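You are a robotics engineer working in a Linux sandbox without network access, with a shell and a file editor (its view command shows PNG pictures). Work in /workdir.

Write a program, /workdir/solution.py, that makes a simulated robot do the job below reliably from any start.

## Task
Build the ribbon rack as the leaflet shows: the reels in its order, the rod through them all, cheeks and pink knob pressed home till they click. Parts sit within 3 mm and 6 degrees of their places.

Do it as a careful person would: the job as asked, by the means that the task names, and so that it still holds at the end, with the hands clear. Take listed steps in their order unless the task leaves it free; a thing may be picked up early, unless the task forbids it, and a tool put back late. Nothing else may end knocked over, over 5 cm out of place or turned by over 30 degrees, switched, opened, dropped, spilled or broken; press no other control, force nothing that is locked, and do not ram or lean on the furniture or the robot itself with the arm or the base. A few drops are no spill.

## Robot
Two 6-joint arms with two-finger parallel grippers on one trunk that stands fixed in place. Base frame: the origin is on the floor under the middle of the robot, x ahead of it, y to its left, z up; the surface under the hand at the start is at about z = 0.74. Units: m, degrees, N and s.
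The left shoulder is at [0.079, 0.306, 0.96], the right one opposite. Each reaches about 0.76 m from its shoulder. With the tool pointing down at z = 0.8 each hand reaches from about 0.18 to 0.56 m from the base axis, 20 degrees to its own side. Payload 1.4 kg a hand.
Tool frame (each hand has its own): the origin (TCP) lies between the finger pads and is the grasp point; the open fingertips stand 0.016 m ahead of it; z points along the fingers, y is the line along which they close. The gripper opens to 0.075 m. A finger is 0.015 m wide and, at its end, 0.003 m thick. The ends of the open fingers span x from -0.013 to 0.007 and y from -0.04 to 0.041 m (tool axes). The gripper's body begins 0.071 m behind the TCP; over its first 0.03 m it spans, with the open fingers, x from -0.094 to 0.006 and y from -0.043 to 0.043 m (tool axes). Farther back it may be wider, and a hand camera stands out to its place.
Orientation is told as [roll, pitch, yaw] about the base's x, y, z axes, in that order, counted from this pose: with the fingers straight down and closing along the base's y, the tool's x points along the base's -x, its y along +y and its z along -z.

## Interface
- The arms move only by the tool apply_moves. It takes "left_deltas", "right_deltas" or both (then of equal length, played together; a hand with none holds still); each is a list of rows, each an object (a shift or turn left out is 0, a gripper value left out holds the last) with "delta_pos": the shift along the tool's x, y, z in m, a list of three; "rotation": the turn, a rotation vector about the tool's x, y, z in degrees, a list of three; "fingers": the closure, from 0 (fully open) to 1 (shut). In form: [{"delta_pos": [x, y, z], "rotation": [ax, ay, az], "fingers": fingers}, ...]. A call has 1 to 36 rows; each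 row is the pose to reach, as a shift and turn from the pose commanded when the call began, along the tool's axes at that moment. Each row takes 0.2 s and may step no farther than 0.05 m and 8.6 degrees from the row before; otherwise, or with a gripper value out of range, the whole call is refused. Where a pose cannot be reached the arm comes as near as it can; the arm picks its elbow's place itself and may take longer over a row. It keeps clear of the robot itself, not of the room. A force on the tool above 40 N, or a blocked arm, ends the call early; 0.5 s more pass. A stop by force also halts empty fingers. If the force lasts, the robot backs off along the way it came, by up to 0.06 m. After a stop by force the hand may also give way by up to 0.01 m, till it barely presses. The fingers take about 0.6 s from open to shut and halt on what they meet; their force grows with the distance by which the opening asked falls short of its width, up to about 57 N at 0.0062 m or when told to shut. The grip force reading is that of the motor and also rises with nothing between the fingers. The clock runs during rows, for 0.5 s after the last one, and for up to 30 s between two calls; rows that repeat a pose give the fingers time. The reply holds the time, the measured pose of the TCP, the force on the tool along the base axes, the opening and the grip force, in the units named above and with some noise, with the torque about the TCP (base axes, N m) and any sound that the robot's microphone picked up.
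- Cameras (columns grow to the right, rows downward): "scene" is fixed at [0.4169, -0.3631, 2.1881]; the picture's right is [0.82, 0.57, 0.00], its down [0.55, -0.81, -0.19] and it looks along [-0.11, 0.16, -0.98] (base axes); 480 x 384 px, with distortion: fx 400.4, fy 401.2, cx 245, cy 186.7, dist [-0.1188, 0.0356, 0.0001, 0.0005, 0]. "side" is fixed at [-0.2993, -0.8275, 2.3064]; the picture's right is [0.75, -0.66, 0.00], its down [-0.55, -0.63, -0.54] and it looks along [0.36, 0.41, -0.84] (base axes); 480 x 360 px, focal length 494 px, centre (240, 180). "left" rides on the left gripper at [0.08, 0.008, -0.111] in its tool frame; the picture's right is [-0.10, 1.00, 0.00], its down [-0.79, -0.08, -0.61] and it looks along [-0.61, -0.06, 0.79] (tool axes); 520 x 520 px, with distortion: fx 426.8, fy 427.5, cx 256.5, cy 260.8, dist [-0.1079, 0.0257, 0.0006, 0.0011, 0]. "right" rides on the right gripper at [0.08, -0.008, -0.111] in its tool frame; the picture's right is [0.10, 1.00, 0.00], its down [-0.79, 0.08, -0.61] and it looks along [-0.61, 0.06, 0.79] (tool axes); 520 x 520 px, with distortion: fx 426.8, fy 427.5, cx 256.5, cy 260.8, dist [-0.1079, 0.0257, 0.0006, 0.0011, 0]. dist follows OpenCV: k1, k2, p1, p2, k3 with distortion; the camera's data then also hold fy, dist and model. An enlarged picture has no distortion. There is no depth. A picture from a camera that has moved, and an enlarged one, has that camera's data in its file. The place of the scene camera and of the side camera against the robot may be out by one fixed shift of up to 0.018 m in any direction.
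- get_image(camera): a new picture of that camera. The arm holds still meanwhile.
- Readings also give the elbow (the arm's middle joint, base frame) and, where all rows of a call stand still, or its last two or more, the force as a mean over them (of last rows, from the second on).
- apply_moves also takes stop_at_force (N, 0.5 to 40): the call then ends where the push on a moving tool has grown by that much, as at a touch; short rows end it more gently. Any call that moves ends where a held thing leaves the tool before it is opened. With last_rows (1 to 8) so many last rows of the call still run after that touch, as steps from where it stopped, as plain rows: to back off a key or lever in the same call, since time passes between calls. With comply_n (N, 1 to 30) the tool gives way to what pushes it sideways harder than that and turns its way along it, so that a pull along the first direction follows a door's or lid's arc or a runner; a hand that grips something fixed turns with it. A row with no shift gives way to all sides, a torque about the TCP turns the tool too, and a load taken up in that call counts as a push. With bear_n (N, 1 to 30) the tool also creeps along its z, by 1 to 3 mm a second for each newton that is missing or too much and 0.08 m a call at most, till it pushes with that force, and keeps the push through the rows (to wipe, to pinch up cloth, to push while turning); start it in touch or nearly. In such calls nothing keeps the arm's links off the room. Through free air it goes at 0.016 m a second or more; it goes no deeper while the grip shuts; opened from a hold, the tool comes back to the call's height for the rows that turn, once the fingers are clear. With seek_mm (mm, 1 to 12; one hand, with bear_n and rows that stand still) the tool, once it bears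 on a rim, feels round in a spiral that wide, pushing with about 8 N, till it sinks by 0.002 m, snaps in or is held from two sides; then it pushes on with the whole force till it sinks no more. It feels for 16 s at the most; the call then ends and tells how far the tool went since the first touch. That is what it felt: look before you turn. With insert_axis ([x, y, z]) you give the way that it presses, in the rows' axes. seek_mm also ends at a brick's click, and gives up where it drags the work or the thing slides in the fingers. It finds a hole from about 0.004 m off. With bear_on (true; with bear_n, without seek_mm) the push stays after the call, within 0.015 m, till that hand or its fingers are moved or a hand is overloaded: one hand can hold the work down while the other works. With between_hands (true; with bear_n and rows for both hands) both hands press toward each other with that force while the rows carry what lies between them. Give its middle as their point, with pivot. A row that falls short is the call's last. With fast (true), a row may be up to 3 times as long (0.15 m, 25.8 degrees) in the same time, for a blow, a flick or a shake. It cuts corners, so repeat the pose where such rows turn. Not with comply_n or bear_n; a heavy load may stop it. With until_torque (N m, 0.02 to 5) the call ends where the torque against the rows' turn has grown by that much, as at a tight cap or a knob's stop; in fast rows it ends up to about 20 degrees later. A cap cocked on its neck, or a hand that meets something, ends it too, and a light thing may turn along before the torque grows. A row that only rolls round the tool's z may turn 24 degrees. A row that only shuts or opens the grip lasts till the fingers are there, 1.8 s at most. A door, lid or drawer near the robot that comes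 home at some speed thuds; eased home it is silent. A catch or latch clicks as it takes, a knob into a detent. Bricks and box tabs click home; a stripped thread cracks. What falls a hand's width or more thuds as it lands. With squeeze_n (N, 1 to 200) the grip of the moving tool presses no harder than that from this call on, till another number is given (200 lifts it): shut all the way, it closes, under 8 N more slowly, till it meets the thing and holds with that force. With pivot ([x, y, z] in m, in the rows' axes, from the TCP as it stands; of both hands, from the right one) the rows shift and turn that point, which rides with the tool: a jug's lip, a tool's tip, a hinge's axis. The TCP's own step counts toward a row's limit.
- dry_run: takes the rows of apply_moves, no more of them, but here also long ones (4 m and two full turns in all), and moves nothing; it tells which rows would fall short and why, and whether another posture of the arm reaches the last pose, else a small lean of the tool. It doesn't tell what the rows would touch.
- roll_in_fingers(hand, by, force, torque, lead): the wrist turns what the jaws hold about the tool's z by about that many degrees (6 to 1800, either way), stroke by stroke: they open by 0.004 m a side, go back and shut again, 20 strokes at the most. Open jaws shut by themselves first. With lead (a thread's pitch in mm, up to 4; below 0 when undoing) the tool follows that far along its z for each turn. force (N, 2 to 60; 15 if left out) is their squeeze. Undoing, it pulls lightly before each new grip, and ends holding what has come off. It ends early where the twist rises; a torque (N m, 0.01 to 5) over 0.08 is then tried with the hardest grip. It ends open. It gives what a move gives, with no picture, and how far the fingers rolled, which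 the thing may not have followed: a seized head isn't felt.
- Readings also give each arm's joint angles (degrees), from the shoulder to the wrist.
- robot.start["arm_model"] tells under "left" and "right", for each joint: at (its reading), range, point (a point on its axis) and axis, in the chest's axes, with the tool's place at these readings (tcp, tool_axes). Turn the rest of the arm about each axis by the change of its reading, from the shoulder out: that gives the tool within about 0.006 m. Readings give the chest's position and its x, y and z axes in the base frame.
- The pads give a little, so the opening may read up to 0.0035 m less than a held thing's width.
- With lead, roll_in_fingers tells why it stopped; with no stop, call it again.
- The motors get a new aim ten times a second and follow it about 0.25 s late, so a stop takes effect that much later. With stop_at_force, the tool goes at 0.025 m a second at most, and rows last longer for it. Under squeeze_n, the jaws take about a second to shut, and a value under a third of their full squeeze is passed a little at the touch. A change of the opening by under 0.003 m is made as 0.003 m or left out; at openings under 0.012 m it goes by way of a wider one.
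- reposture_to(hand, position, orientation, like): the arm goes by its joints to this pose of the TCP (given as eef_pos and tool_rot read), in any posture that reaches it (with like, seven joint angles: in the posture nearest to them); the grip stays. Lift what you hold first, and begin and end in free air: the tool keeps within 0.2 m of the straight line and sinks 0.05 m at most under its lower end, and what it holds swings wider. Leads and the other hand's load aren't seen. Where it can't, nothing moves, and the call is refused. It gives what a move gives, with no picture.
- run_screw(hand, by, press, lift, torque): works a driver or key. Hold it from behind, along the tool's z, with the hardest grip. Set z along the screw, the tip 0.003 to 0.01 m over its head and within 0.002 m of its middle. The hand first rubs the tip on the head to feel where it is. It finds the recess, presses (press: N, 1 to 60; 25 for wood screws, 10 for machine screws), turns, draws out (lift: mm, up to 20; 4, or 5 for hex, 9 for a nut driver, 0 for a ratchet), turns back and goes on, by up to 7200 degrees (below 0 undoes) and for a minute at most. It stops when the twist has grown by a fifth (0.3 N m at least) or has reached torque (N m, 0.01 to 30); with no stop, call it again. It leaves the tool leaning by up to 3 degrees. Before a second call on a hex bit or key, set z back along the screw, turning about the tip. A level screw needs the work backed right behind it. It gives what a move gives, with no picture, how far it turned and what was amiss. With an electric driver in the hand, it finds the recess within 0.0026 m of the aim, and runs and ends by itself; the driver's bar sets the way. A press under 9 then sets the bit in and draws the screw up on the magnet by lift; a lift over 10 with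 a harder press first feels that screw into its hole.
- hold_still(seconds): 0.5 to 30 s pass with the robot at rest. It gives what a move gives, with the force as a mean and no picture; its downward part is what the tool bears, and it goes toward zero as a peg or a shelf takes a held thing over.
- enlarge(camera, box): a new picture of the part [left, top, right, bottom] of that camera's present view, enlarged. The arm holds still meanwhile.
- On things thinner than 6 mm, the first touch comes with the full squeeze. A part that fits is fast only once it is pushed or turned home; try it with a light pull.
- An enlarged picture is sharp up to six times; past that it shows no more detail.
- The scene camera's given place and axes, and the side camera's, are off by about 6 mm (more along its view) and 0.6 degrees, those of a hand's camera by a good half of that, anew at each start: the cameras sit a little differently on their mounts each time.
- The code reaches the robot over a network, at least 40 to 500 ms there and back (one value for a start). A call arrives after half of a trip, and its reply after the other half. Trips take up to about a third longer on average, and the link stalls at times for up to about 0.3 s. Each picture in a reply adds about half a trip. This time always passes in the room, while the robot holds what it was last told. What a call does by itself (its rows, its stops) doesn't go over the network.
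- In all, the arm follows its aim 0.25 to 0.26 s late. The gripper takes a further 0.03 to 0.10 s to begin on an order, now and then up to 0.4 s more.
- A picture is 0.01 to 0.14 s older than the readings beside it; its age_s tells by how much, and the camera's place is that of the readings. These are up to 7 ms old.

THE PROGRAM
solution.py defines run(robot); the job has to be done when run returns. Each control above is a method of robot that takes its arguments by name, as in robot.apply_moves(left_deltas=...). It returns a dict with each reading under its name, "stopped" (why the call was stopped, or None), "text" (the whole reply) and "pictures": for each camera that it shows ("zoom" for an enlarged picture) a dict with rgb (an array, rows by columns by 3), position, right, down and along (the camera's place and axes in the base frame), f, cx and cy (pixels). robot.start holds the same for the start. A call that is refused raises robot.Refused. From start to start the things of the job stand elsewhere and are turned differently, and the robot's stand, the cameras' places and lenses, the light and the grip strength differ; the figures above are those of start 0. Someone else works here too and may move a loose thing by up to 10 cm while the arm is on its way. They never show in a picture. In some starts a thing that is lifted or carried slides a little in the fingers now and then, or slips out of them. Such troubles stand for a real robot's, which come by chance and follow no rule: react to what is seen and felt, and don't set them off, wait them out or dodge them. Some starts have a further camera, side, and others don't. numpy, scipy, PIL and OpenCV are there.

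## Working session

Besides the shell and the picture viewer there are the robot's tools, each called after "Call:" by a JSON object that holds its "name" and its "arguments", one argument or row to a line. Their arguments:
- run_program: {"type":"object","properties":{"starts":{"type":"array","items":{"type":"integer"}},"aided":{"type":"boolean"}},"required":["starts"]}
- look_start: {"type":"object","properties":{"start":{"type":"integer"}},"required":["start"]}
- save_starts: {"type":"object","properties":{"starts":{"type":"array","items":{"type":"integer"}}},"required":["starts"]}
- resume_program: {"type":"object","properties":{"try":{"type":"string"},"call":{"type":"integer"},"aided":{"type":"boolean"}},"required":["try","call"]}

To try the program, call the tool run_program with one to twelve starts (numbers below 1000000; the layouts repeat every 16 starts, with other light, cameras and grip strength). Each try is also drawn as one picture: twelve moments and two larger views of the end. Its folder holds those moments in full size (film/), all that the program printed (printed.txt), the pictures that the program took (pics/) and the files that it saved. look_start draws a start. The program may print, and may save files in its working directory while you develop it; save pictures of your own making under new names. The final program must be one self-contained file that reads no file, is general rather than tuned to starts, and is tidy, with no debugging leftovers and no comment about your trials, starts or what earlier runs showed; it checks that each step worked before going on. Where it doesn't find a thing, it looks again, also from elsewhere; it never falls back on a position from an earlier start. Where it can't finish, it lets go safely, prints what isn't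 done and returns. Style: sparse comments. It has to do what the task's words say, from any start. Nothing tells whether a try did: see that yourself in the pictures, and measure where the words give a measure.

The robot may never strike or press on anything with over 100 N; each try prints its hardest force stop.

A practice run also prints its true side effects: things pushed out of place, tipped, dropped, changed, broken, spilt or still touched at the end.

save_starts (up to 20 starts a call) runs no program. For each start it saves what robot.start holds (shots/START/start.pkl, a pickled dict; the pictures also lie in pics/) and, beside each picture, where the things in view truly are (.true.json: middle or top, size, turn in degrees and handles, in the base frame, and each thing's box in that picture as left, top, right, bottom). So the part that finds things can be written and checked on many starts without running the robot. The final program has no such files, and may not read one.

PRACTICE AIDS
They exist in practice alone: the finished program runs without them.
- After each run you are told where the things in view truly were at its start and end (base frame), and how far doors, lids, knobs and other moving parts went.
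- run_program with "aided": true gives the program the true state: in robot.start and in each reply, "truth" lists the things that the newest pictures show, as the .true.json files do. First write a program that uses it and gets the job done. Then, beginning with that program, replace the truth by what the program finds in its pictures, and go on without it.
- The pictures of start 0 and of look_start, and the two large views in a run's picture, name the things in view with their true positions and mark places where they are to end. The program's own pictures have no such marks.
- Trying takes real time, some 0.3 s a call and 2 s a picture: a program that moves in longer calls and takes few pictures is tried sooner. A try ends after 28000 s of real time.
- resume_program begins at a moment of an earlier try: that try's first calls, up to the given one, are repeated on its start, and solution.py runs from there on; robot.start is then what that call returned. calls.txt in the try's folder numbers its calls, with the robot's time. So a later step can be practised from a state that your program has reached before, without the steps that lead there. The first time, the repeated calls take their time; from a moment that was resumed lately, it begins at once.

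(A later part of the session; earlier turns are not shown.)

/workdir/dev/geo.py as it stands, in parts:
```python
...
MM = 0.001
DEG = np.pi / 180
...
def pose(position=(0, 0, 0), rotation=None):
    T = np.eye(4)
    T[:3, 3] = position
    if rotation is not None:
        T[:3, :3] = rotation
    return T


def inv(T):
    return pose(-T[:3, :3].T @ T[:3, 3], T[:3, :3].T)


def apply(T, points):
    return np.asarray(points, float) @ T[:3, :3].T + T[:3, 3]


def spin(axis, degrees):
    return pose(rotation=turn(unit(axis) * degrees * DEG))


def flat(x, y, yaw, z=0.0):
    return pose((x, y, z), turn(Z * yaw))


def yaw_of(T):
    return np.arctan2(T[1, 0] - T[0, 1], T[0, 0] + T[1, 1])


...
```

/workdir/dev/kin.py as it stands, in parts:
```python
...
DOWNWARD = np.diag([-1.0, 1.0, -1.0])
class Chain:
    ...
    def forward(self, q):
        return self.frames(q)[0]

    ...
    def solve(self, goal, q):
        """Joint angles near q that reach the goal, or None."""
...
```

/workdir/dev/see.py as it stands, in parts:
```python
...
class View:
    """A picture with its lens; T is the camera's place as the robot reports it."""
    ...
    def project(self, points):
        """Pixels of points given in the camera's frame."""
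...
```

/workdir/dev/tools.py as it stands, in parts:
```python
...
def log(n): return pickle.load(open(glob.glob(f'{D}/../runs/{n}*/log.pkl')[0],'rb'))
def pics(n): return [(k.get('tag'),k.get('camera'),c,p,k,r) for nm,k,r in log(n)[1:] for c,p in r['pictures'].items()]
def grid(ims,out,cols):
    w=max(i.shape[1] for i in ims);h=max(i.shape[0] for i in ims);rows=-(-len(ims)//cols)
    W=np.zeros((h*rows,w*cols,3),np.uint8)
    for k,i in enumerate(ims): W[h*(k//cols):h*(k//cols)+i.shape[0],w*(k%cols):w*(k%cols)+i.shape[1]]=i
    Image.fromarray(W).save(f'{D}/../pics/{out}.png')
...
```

View /workdir/pics/m.png

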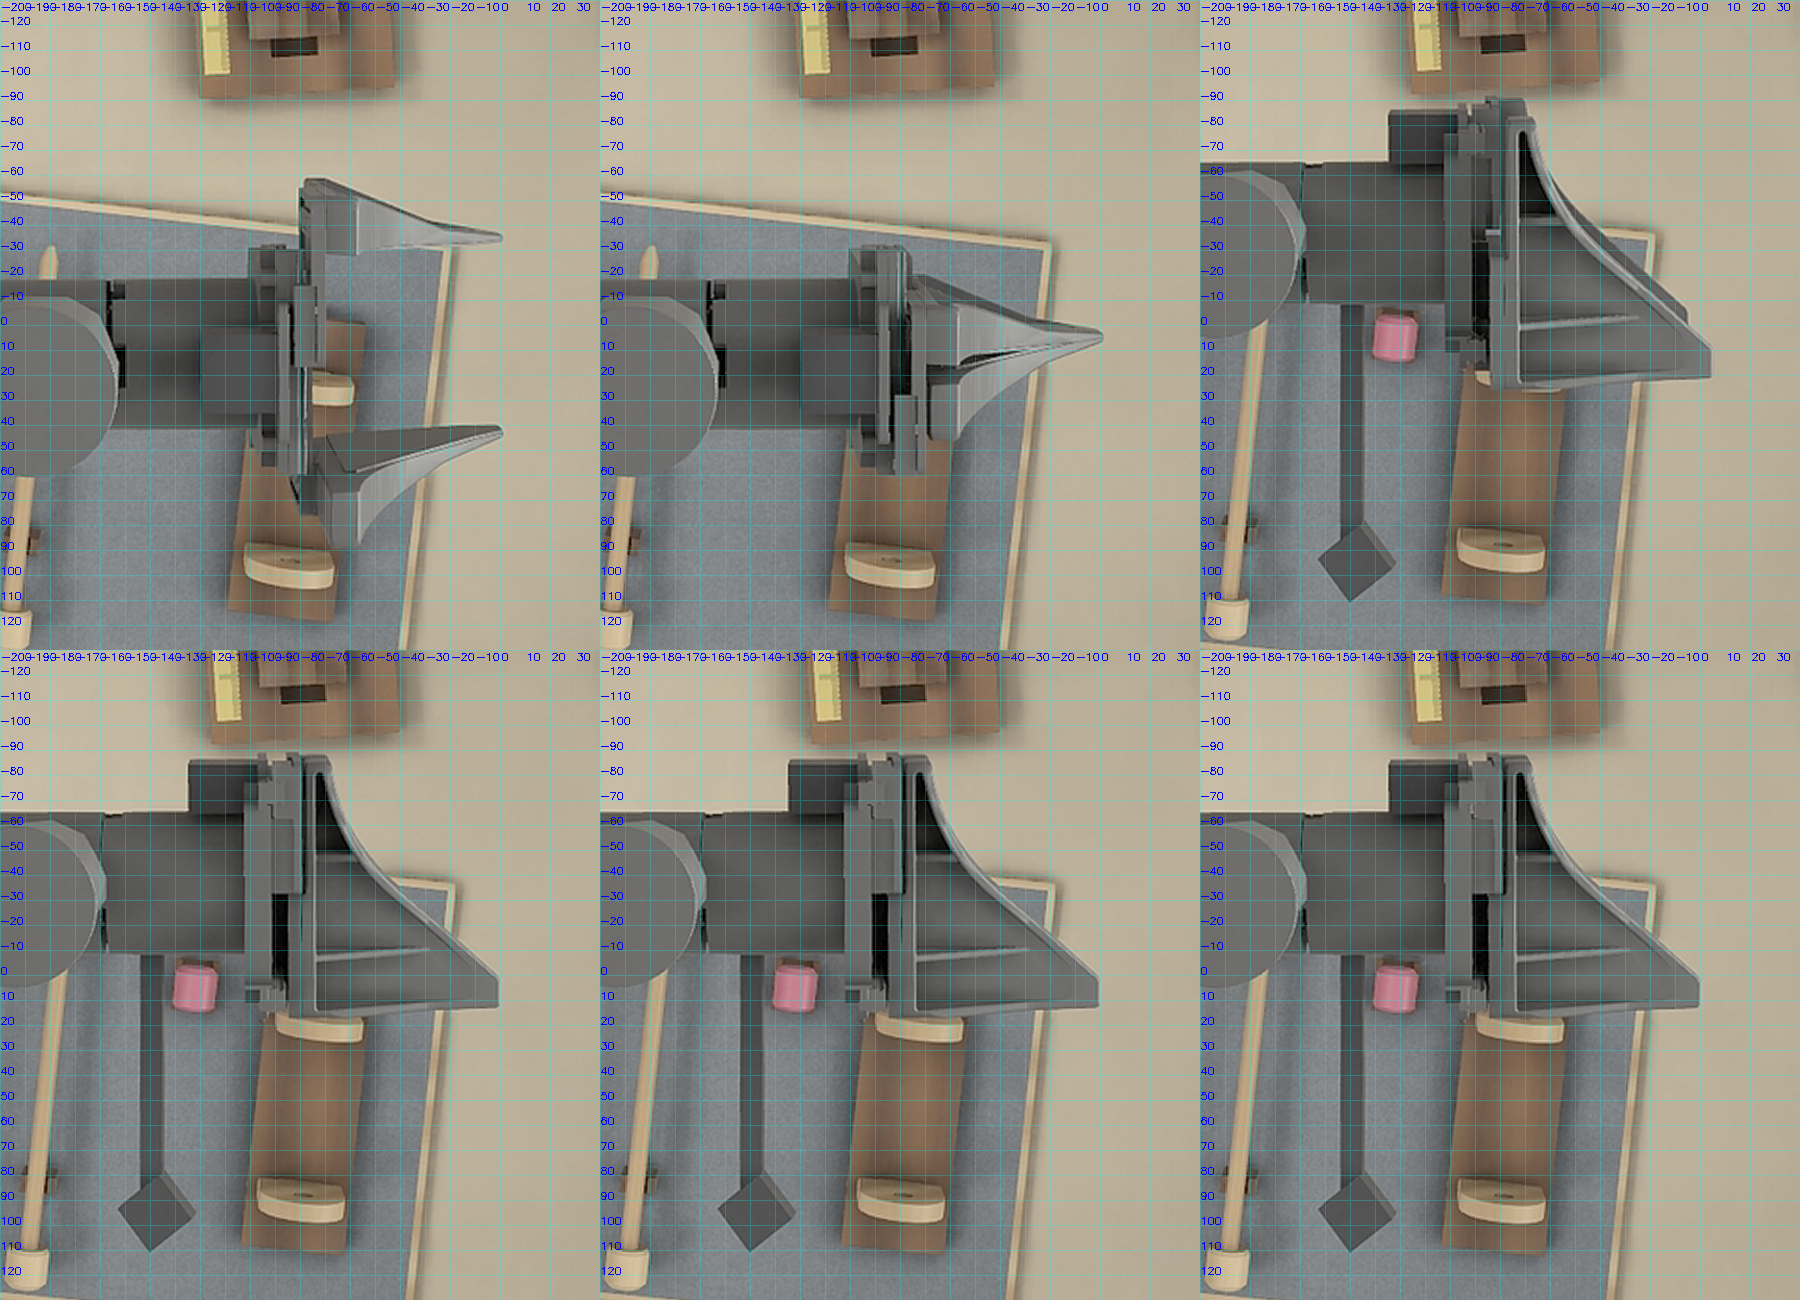

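```bash
cd /workdir/dev && cat > t12.py <<'E'
from tools import *
P=pics('008');st=log('008')[0][2];ch={h:Chain(st['arm_model'][h],pose(st['chest position'])) for h in('left','right')}
ims={'left':[],'right':[]}
for t,cam,c,p,k,r in P:
    if t=='fingers':
        v=View(p);T=inv(v.T)@ch[cam].forward(k['read'][cam]);g=k['state'][cam+'_finger_gap'];print(cam,g,inv(T)[:3].ravel().round(4))
        im=cv2.resize((255*(v.rgb/255.)**.6).astype(np.uint8),None,fx=2,fy=2,interpolation=cv2.INTER_CUBIC)
        for s in(-1,1):
            poly=np.array([(7,-42),(7,16),(-5,16),(-40,-22),(-55,-40),(-94,-55)])
            pts=np.c_[poly[:,0]*MM,np.full(6,s*g/2),poly[:,1]*MM]
            cv2.polylines(im,[(v.project(apply(T,pts))*2+.5).astype(np.int32)],False,(255,0,0),1)
        ims[cam].append(im[300:])
grid([ims['left'][0],ims['left'][2],ims['right'][0],ims['right'][4]],'m',2)
E
python3 t12.py | sed -n '1,2p;9,10p'
```

```text
left 0.0751 [-0.097 -0.788 -0.608  0.081  0.995 -0.077 -0.059  0.007 -0.    -0.611  0.791 -0.111]
right 0.0751 [ 0.098 -0.787 -0.609  0.08   0.995  0.077  0.06  -0.007 -0.    -0.612  0.791 -0.111]
left 0.0 [-0.097 -0.788 -0.608  0.081  0.995 -0.076 -0.06   0.007  0.001 -0.611  0.791 -0.111]
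right 0.0 [ 0.099 -0.788 -0.608  0.08   0.995  0.079  0.059 -0.007  0.001 -0.611  0.792 -0.111]
```

View /workdir/pics/m.png

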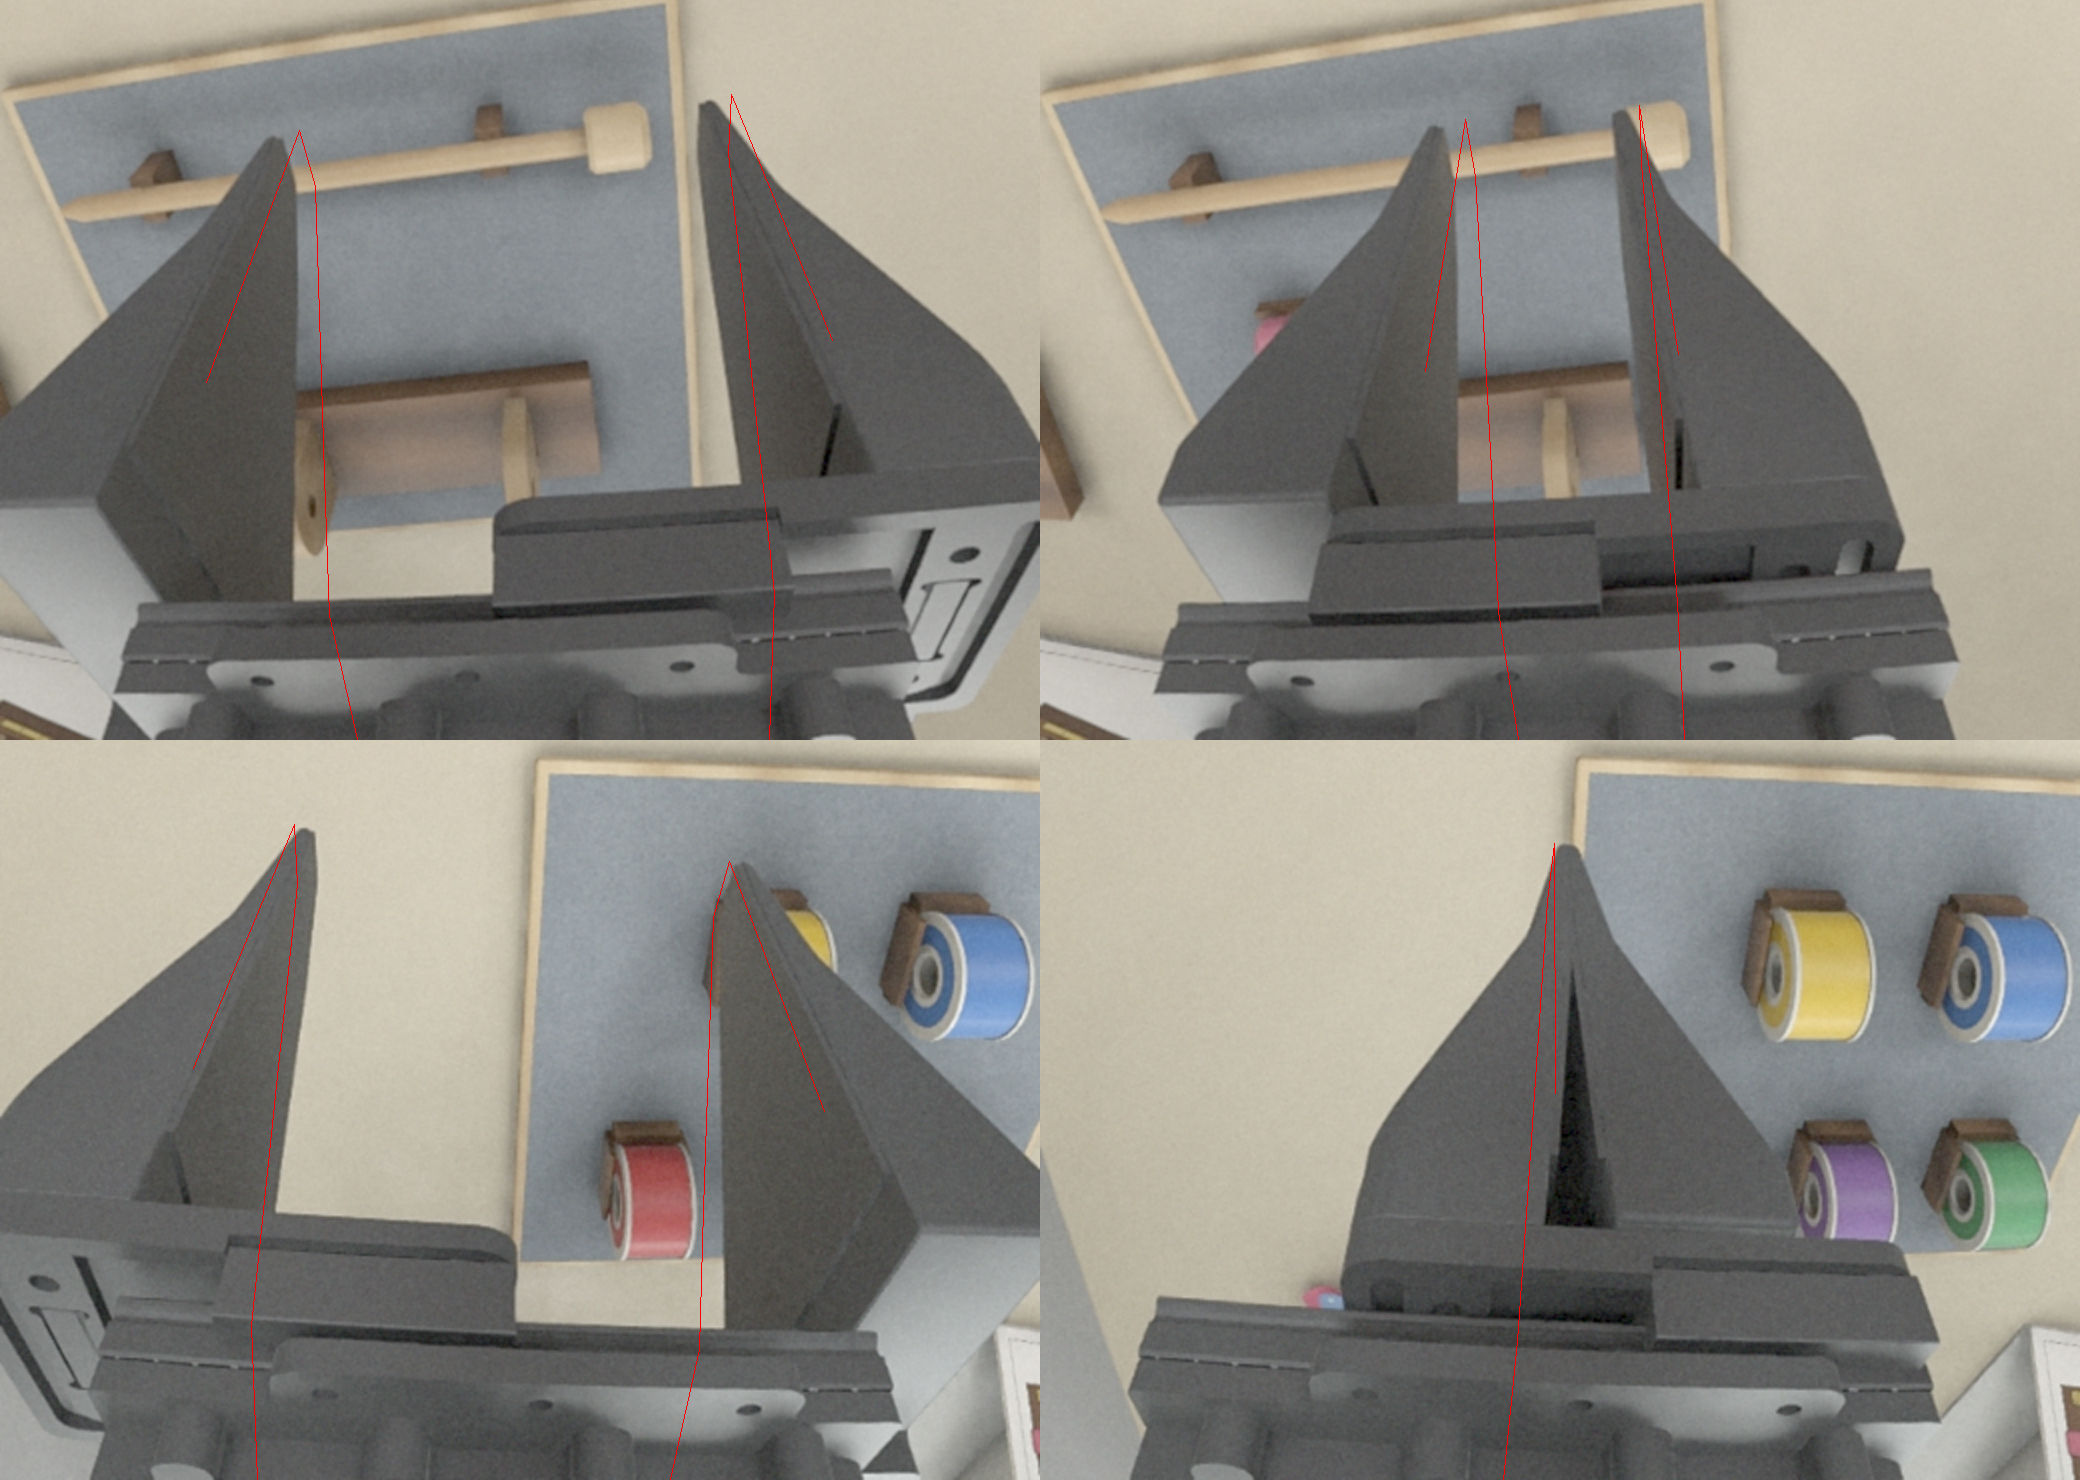

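```bash
cd /workdir/dev
cat > reach.py <<'E'
from tools import *
def layout(s):
    t=json.load(open(f'{D}/../shots/{s}/pics/000_scene.true.json'))['things']+json.load(open(f'{D}/../shots/{s}/pics/000_side.true.json'))['things']
    T={x['name']:x for x in t}
    def F(n): return flat(*T[n]['centre'][:2],(T[n]['yaw']+90)*DEG,.74)
    rod=T['rack rod'];fr=flat(*rod['centre'][:2],rod['yaw']*DEG,.74)@pose((.091,-.0035,0))
    return F('ribbon rack base'),F('ribbon rack frame parts board') if 'ribbon rack frame parts board' in T else fr,F('ribbon rack reel parts board')
st=pickle.load(open(f'{D}/../shots/0/start.pkl','rb'))
ch={h:Chain(st['arm_model'][h],pose(st['chest position'])) for h in('left','right')}
DN=pose(rotation=DOWNWARD)
def tool(p,yaw,lean,fwd=0): return pose(np.array(p)*MM)@spin(Y,-fwd)@spin(Z,yaw)@spin(Y,-lean)@DN
def ok(h,T,up=.04):
    for dz in(0,up):
        G=pose((0,0,dz))@T;c=ch[h];d=G[:3,3]-c.points[0];a=np.arctan2(d[1],d[0])*(1 if h=='right' else -1)
        q=c.solve(G,np.array([a,.8,1.2,.8,1.57,0]))
        if q is None or q[2]<35*DEG or np.min([q-c.limits[:,0],c.limits[:,1]-q])<5*DEG: return False
    return True
def rng(h,F,p,yaw,fwd=0):
    g=[l for l in range(-30,71,5) if ok(h,F@tool(p,yaw,l,fwd))]
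    return f'{g[0]}..{g[-1]}'.rjust(8) if g else '       -'
if __name__=='__main__':
  print('    base           | L:cheekL A/B, cheekR A/B | L slotL A/B | L slotR A/B | R slotL A/B | R slotR A/B | R red f0/f15 | R pick red f0/f15| L rod pick, start, end | L knob A/B| R knob')
  for s in range(16):
    B,F,R=layout(s)
    print(str(s).rjust(2),B[:2,3].round(2),int(yaw_of(B)/DEG),'|',rng('left',F,(60,50,60),0),rng('left',F,(60,50,55),-90),rng('left',F,(60,-50,60),0),rng('left',F,(60,-50,55),-90),'|',
      rng('left',B,(0,89,55),0),rng('left',B,(0,89,50),-90),'|',rng('left',B,(0,-89,55),0),rng('left',B,(0,-89,50),-90),'|',rng('right',B,(0,89,55),0),rng('right',B,(0,89,50),90),'|',rng('right',B,(0,-89,55),0),rng('right',B,(0,-89,50),90),'|',
      rng('right',B,(0,68,52),90),rng('right',B,(0,68,52),90,15),'|',rng('right',R,(60,-75,42),90),rng('right',R,(60,-75,42),90,15),'|',rng('left',F,(-91,107,40),-90),rng('left',B,(0,325,52),-90),rng('left',B,(0,105,52),-90),'|',rng('left',F,(-12,-60,30),0),rng('left',F,(-12,-60,30),-90),'|',rng('right',B,(0,-110,52),90))
E
python3 reach.py
```

```text
    base           | L:cheekL A/B, cheekR A/B | L slotL A/B | L slotR A/B | R slotL A/B | R slotR A/B | R red f0/f15 | R pick red f0/f15| L rod pick, start, end | L knob A/B| R knob
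 0 [ 0.45 -0.15] 0 |   -5..70  -30..45   -5..70  -30..65 |   20..70   20..70 |        -   60..70 |    0..70  -10..70 |  -10..70  -30..65 |  -15..70  -30..70 |   -30..0  -30..-5 |  -30..20  -30..70   15..70 |  -20..65  -30..65 |  -30..60
 1 [0.44 0.07] -20 |   -5..70   -30..5  -10..70  -30..30 |   -5..70  -30..50 |    0..70  -15..70 |        -   40..70 |  -10..70   -5..70 |   35..70   25..70 |  -30..45  -30..45 |        -  -30..-5  -30..45 |  -25..60  -30..25 |  -10..70
 2 [0.56 0.04] -4 |   15..70        -   15..70        - |   20..70   40..70 |   40..70   60..70 |   65..70   65..70 |   25..70   35..70 |   60..70   45..70 |  -25..20  -30..45 |  -30..20        -   45..60 |   -5..70  -30..60 |   30..70
 3 [0.51 0.02] -22 |    5..70  -30..35    5..70  -25..60 |   15..70        - |   20..70   45..70 |        -   45..70 |    0..70    0..70 |   40..70   30..70 |  -30..40  -30..40 |  -30..20        -        - |  -10..65  -30..65 |   -5..70
 4 [0.38 0.  ] -4 |  -15..70  -30..45  -10..70  -30..70 |  -15..70  -30..70 |   10..70   10..70 |   15..70   10..70 |  -20..70  -25..70 |   10..70    0..70 |  -30..25  -30..20 |  -30..20  -30..35  -30..70 |  -25..60  -30..70 |  -30..70
 5 [ 0.47 -0.06] -1 |   -5..70  -30..60   -5..70  -25..70 |    5..70    5..70 |   45..70   40..70 |   20..70   20..70 |   -5..70  -25..70 |   15..70   -5..70 |  -30..35  -30..30 |  -30..35  -30..55    0..70 |  -20..65  -30..70 |  -30..70
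 6 [0.47 0.  ] 11 |  -10..70  -30..25  -10..70  -30..45 |   -5..70  -10..70 |   40..70   30..70 |   25..70   30..70 |    5..70  -10..70 |   25..70    5..70 |  -30..40  -30..40 | -30..-10  -30..55  -15..70 |  -25..60  -30..45 |  -20..70
 7 [ 0.52 -0.14] 6 |    0..70  -25..70   10..70    0..70 |   30..70   30..70 |        -        - |   15..70   15..70 |    5..70  -30..55 |   10..70  -20..70 |  -30..-5 -30..-10 |  -30..55  -25..70   30..70 |  -10..70  -20..70 |  -30..50
 8 [ 0.48 -0.05] -2 |    5..70  -25..55   10..70    5..70 |   10..70    5..70 |   45..70   45..70 |   20..70   25..70 |   -5..70  -20..70 |   20..70    0..70 |  -30..40  -30..40 |  -30..40  -30..55    5..70 |  -10..70  -25..70 |  -25..70
 9 [ 0.42 -0.13] -12 |    0..70  -30..65    5..70  -10..70 |   10..70   10..70 |   45..70   50..70 |   -5..70   -5..70 |  -20..70  -30..70 |  -10..70  -20..70 | -30..-10 -30..-15 |  -30..45  -30..55    5..70 |  -15..70  -30..70 |  -30..70
10 [ 0.51 -0.04] -14 |    5..70  -30..30    5..70  -30..55 |   20..70   45..65 |   40..70   60..70 |   40..70   35..70 |    0..70   -5..70 |   30..70   20..70 |  -30..25  -30..25 |  -30..15        -        - |  -10..65  -30..60 |  -10..70
11 [0.51 0.02] 2 |    5..70  -30..65   10..70    0..70 |    5..70    0..70 |   35..70   40..70 |   45..70   50..70 |   15..70   15..70 |   45..70   25..70 |  -30..50  -30..45 |  -30..45  -30..45   -5..70 |  -10..70  -30..70 |   10..70
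12 [0.42 0.02] -6 |  -20..65  -30..25  -20..65  -30..50 |  -10..70  -30..70 |   10..70   10..70 |   25..70   20..70 |  -15..70  -15..70 |   20..70    5..70 |  -30..30  -30..25 | -30..-10  -30..30  -30..70 |  -30..45  -30..45 |  -20..70
13 [0.42 0.06] 3 |  -15..70  -30..35  -15..70  -30..55 |  -15..70  -30..70 |    5..70    5..70 |   30..70   30..70 |   -5..70  -10..70 |   25..70   10..70 |  -30..40  -30..40 |   -30..5  -30..30  -30..70 |  -30..60  -30..55 |  -15..70
14 [0.47 0.02] 6 |   -5..70  -30..45    0..70  -30..70 |   -5..70  -15..70 |   30..70   25..70 |   30..70   35..70 |    5..70   -5..70 |   30..70   10..70 |  -30..25  -30..20 |  -30..25  -30..45  -20..70 |  -20..65  -30..70 |  -10..70
15 [ 0.49 -0.06] -18 |    5..70  -30..25    5..70  -30..45 |   20..70   40..65 |   35..70   55..70 |   30..70   25..70 |  -10..70  -15..70 |   20..70   10..70 |  -30..30  -30..25 |   -30..5        -   45..50 |  -15..65  -30..50 |  -20..70
```

```bash
cd /workdir; ls; ls dev runs; wc -l dev/*.py
```

```text
dev
mont.py
ov.py
pics
runs
shots
solution.py
start0
dev:
e1.py
e2.py
e3.py
geo.py
kin.py
lib0.py
mod0.py
obs_frame.pkl
obs_frame2.pkl
obs_reels.pkl
par.json
par.py
reach.py
rec.py
see.py
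t1.py
t10.py
t11.py
t12.py
t2.py
t3.py
t4.py
t5.py
t6.py
t7.py
t8.py
t9.py
tools.py

runs:
002_start1
003_start1
004_start1
005_start4
006_start5
007_start6
008_start2
   23 dev/e1.py
   30 dev/e2.py
   18 dev/e3.py
  126 dev/geo.py
   45 dev/kin.py
   39 dev/lib0.py
    7 dev/mod0.py
   79 dev/par.py
   27 dev/reach.py
   50 dev/rec.py
  136 dev/see.py
   20 dev/t1.py
   13 dev/t10.py
    8 dev/t11.py
   13 dev/t12.py
   13 dev/t2.py
   13 dev/t3.py
   15 dev/t4.py
   15 dev/t5.py
   26 dev/t6.py
    9 dev/t7.py
   26 dev/t8.py
   16 dev/t9.py
   45 dev/tools.py
  812 total
```

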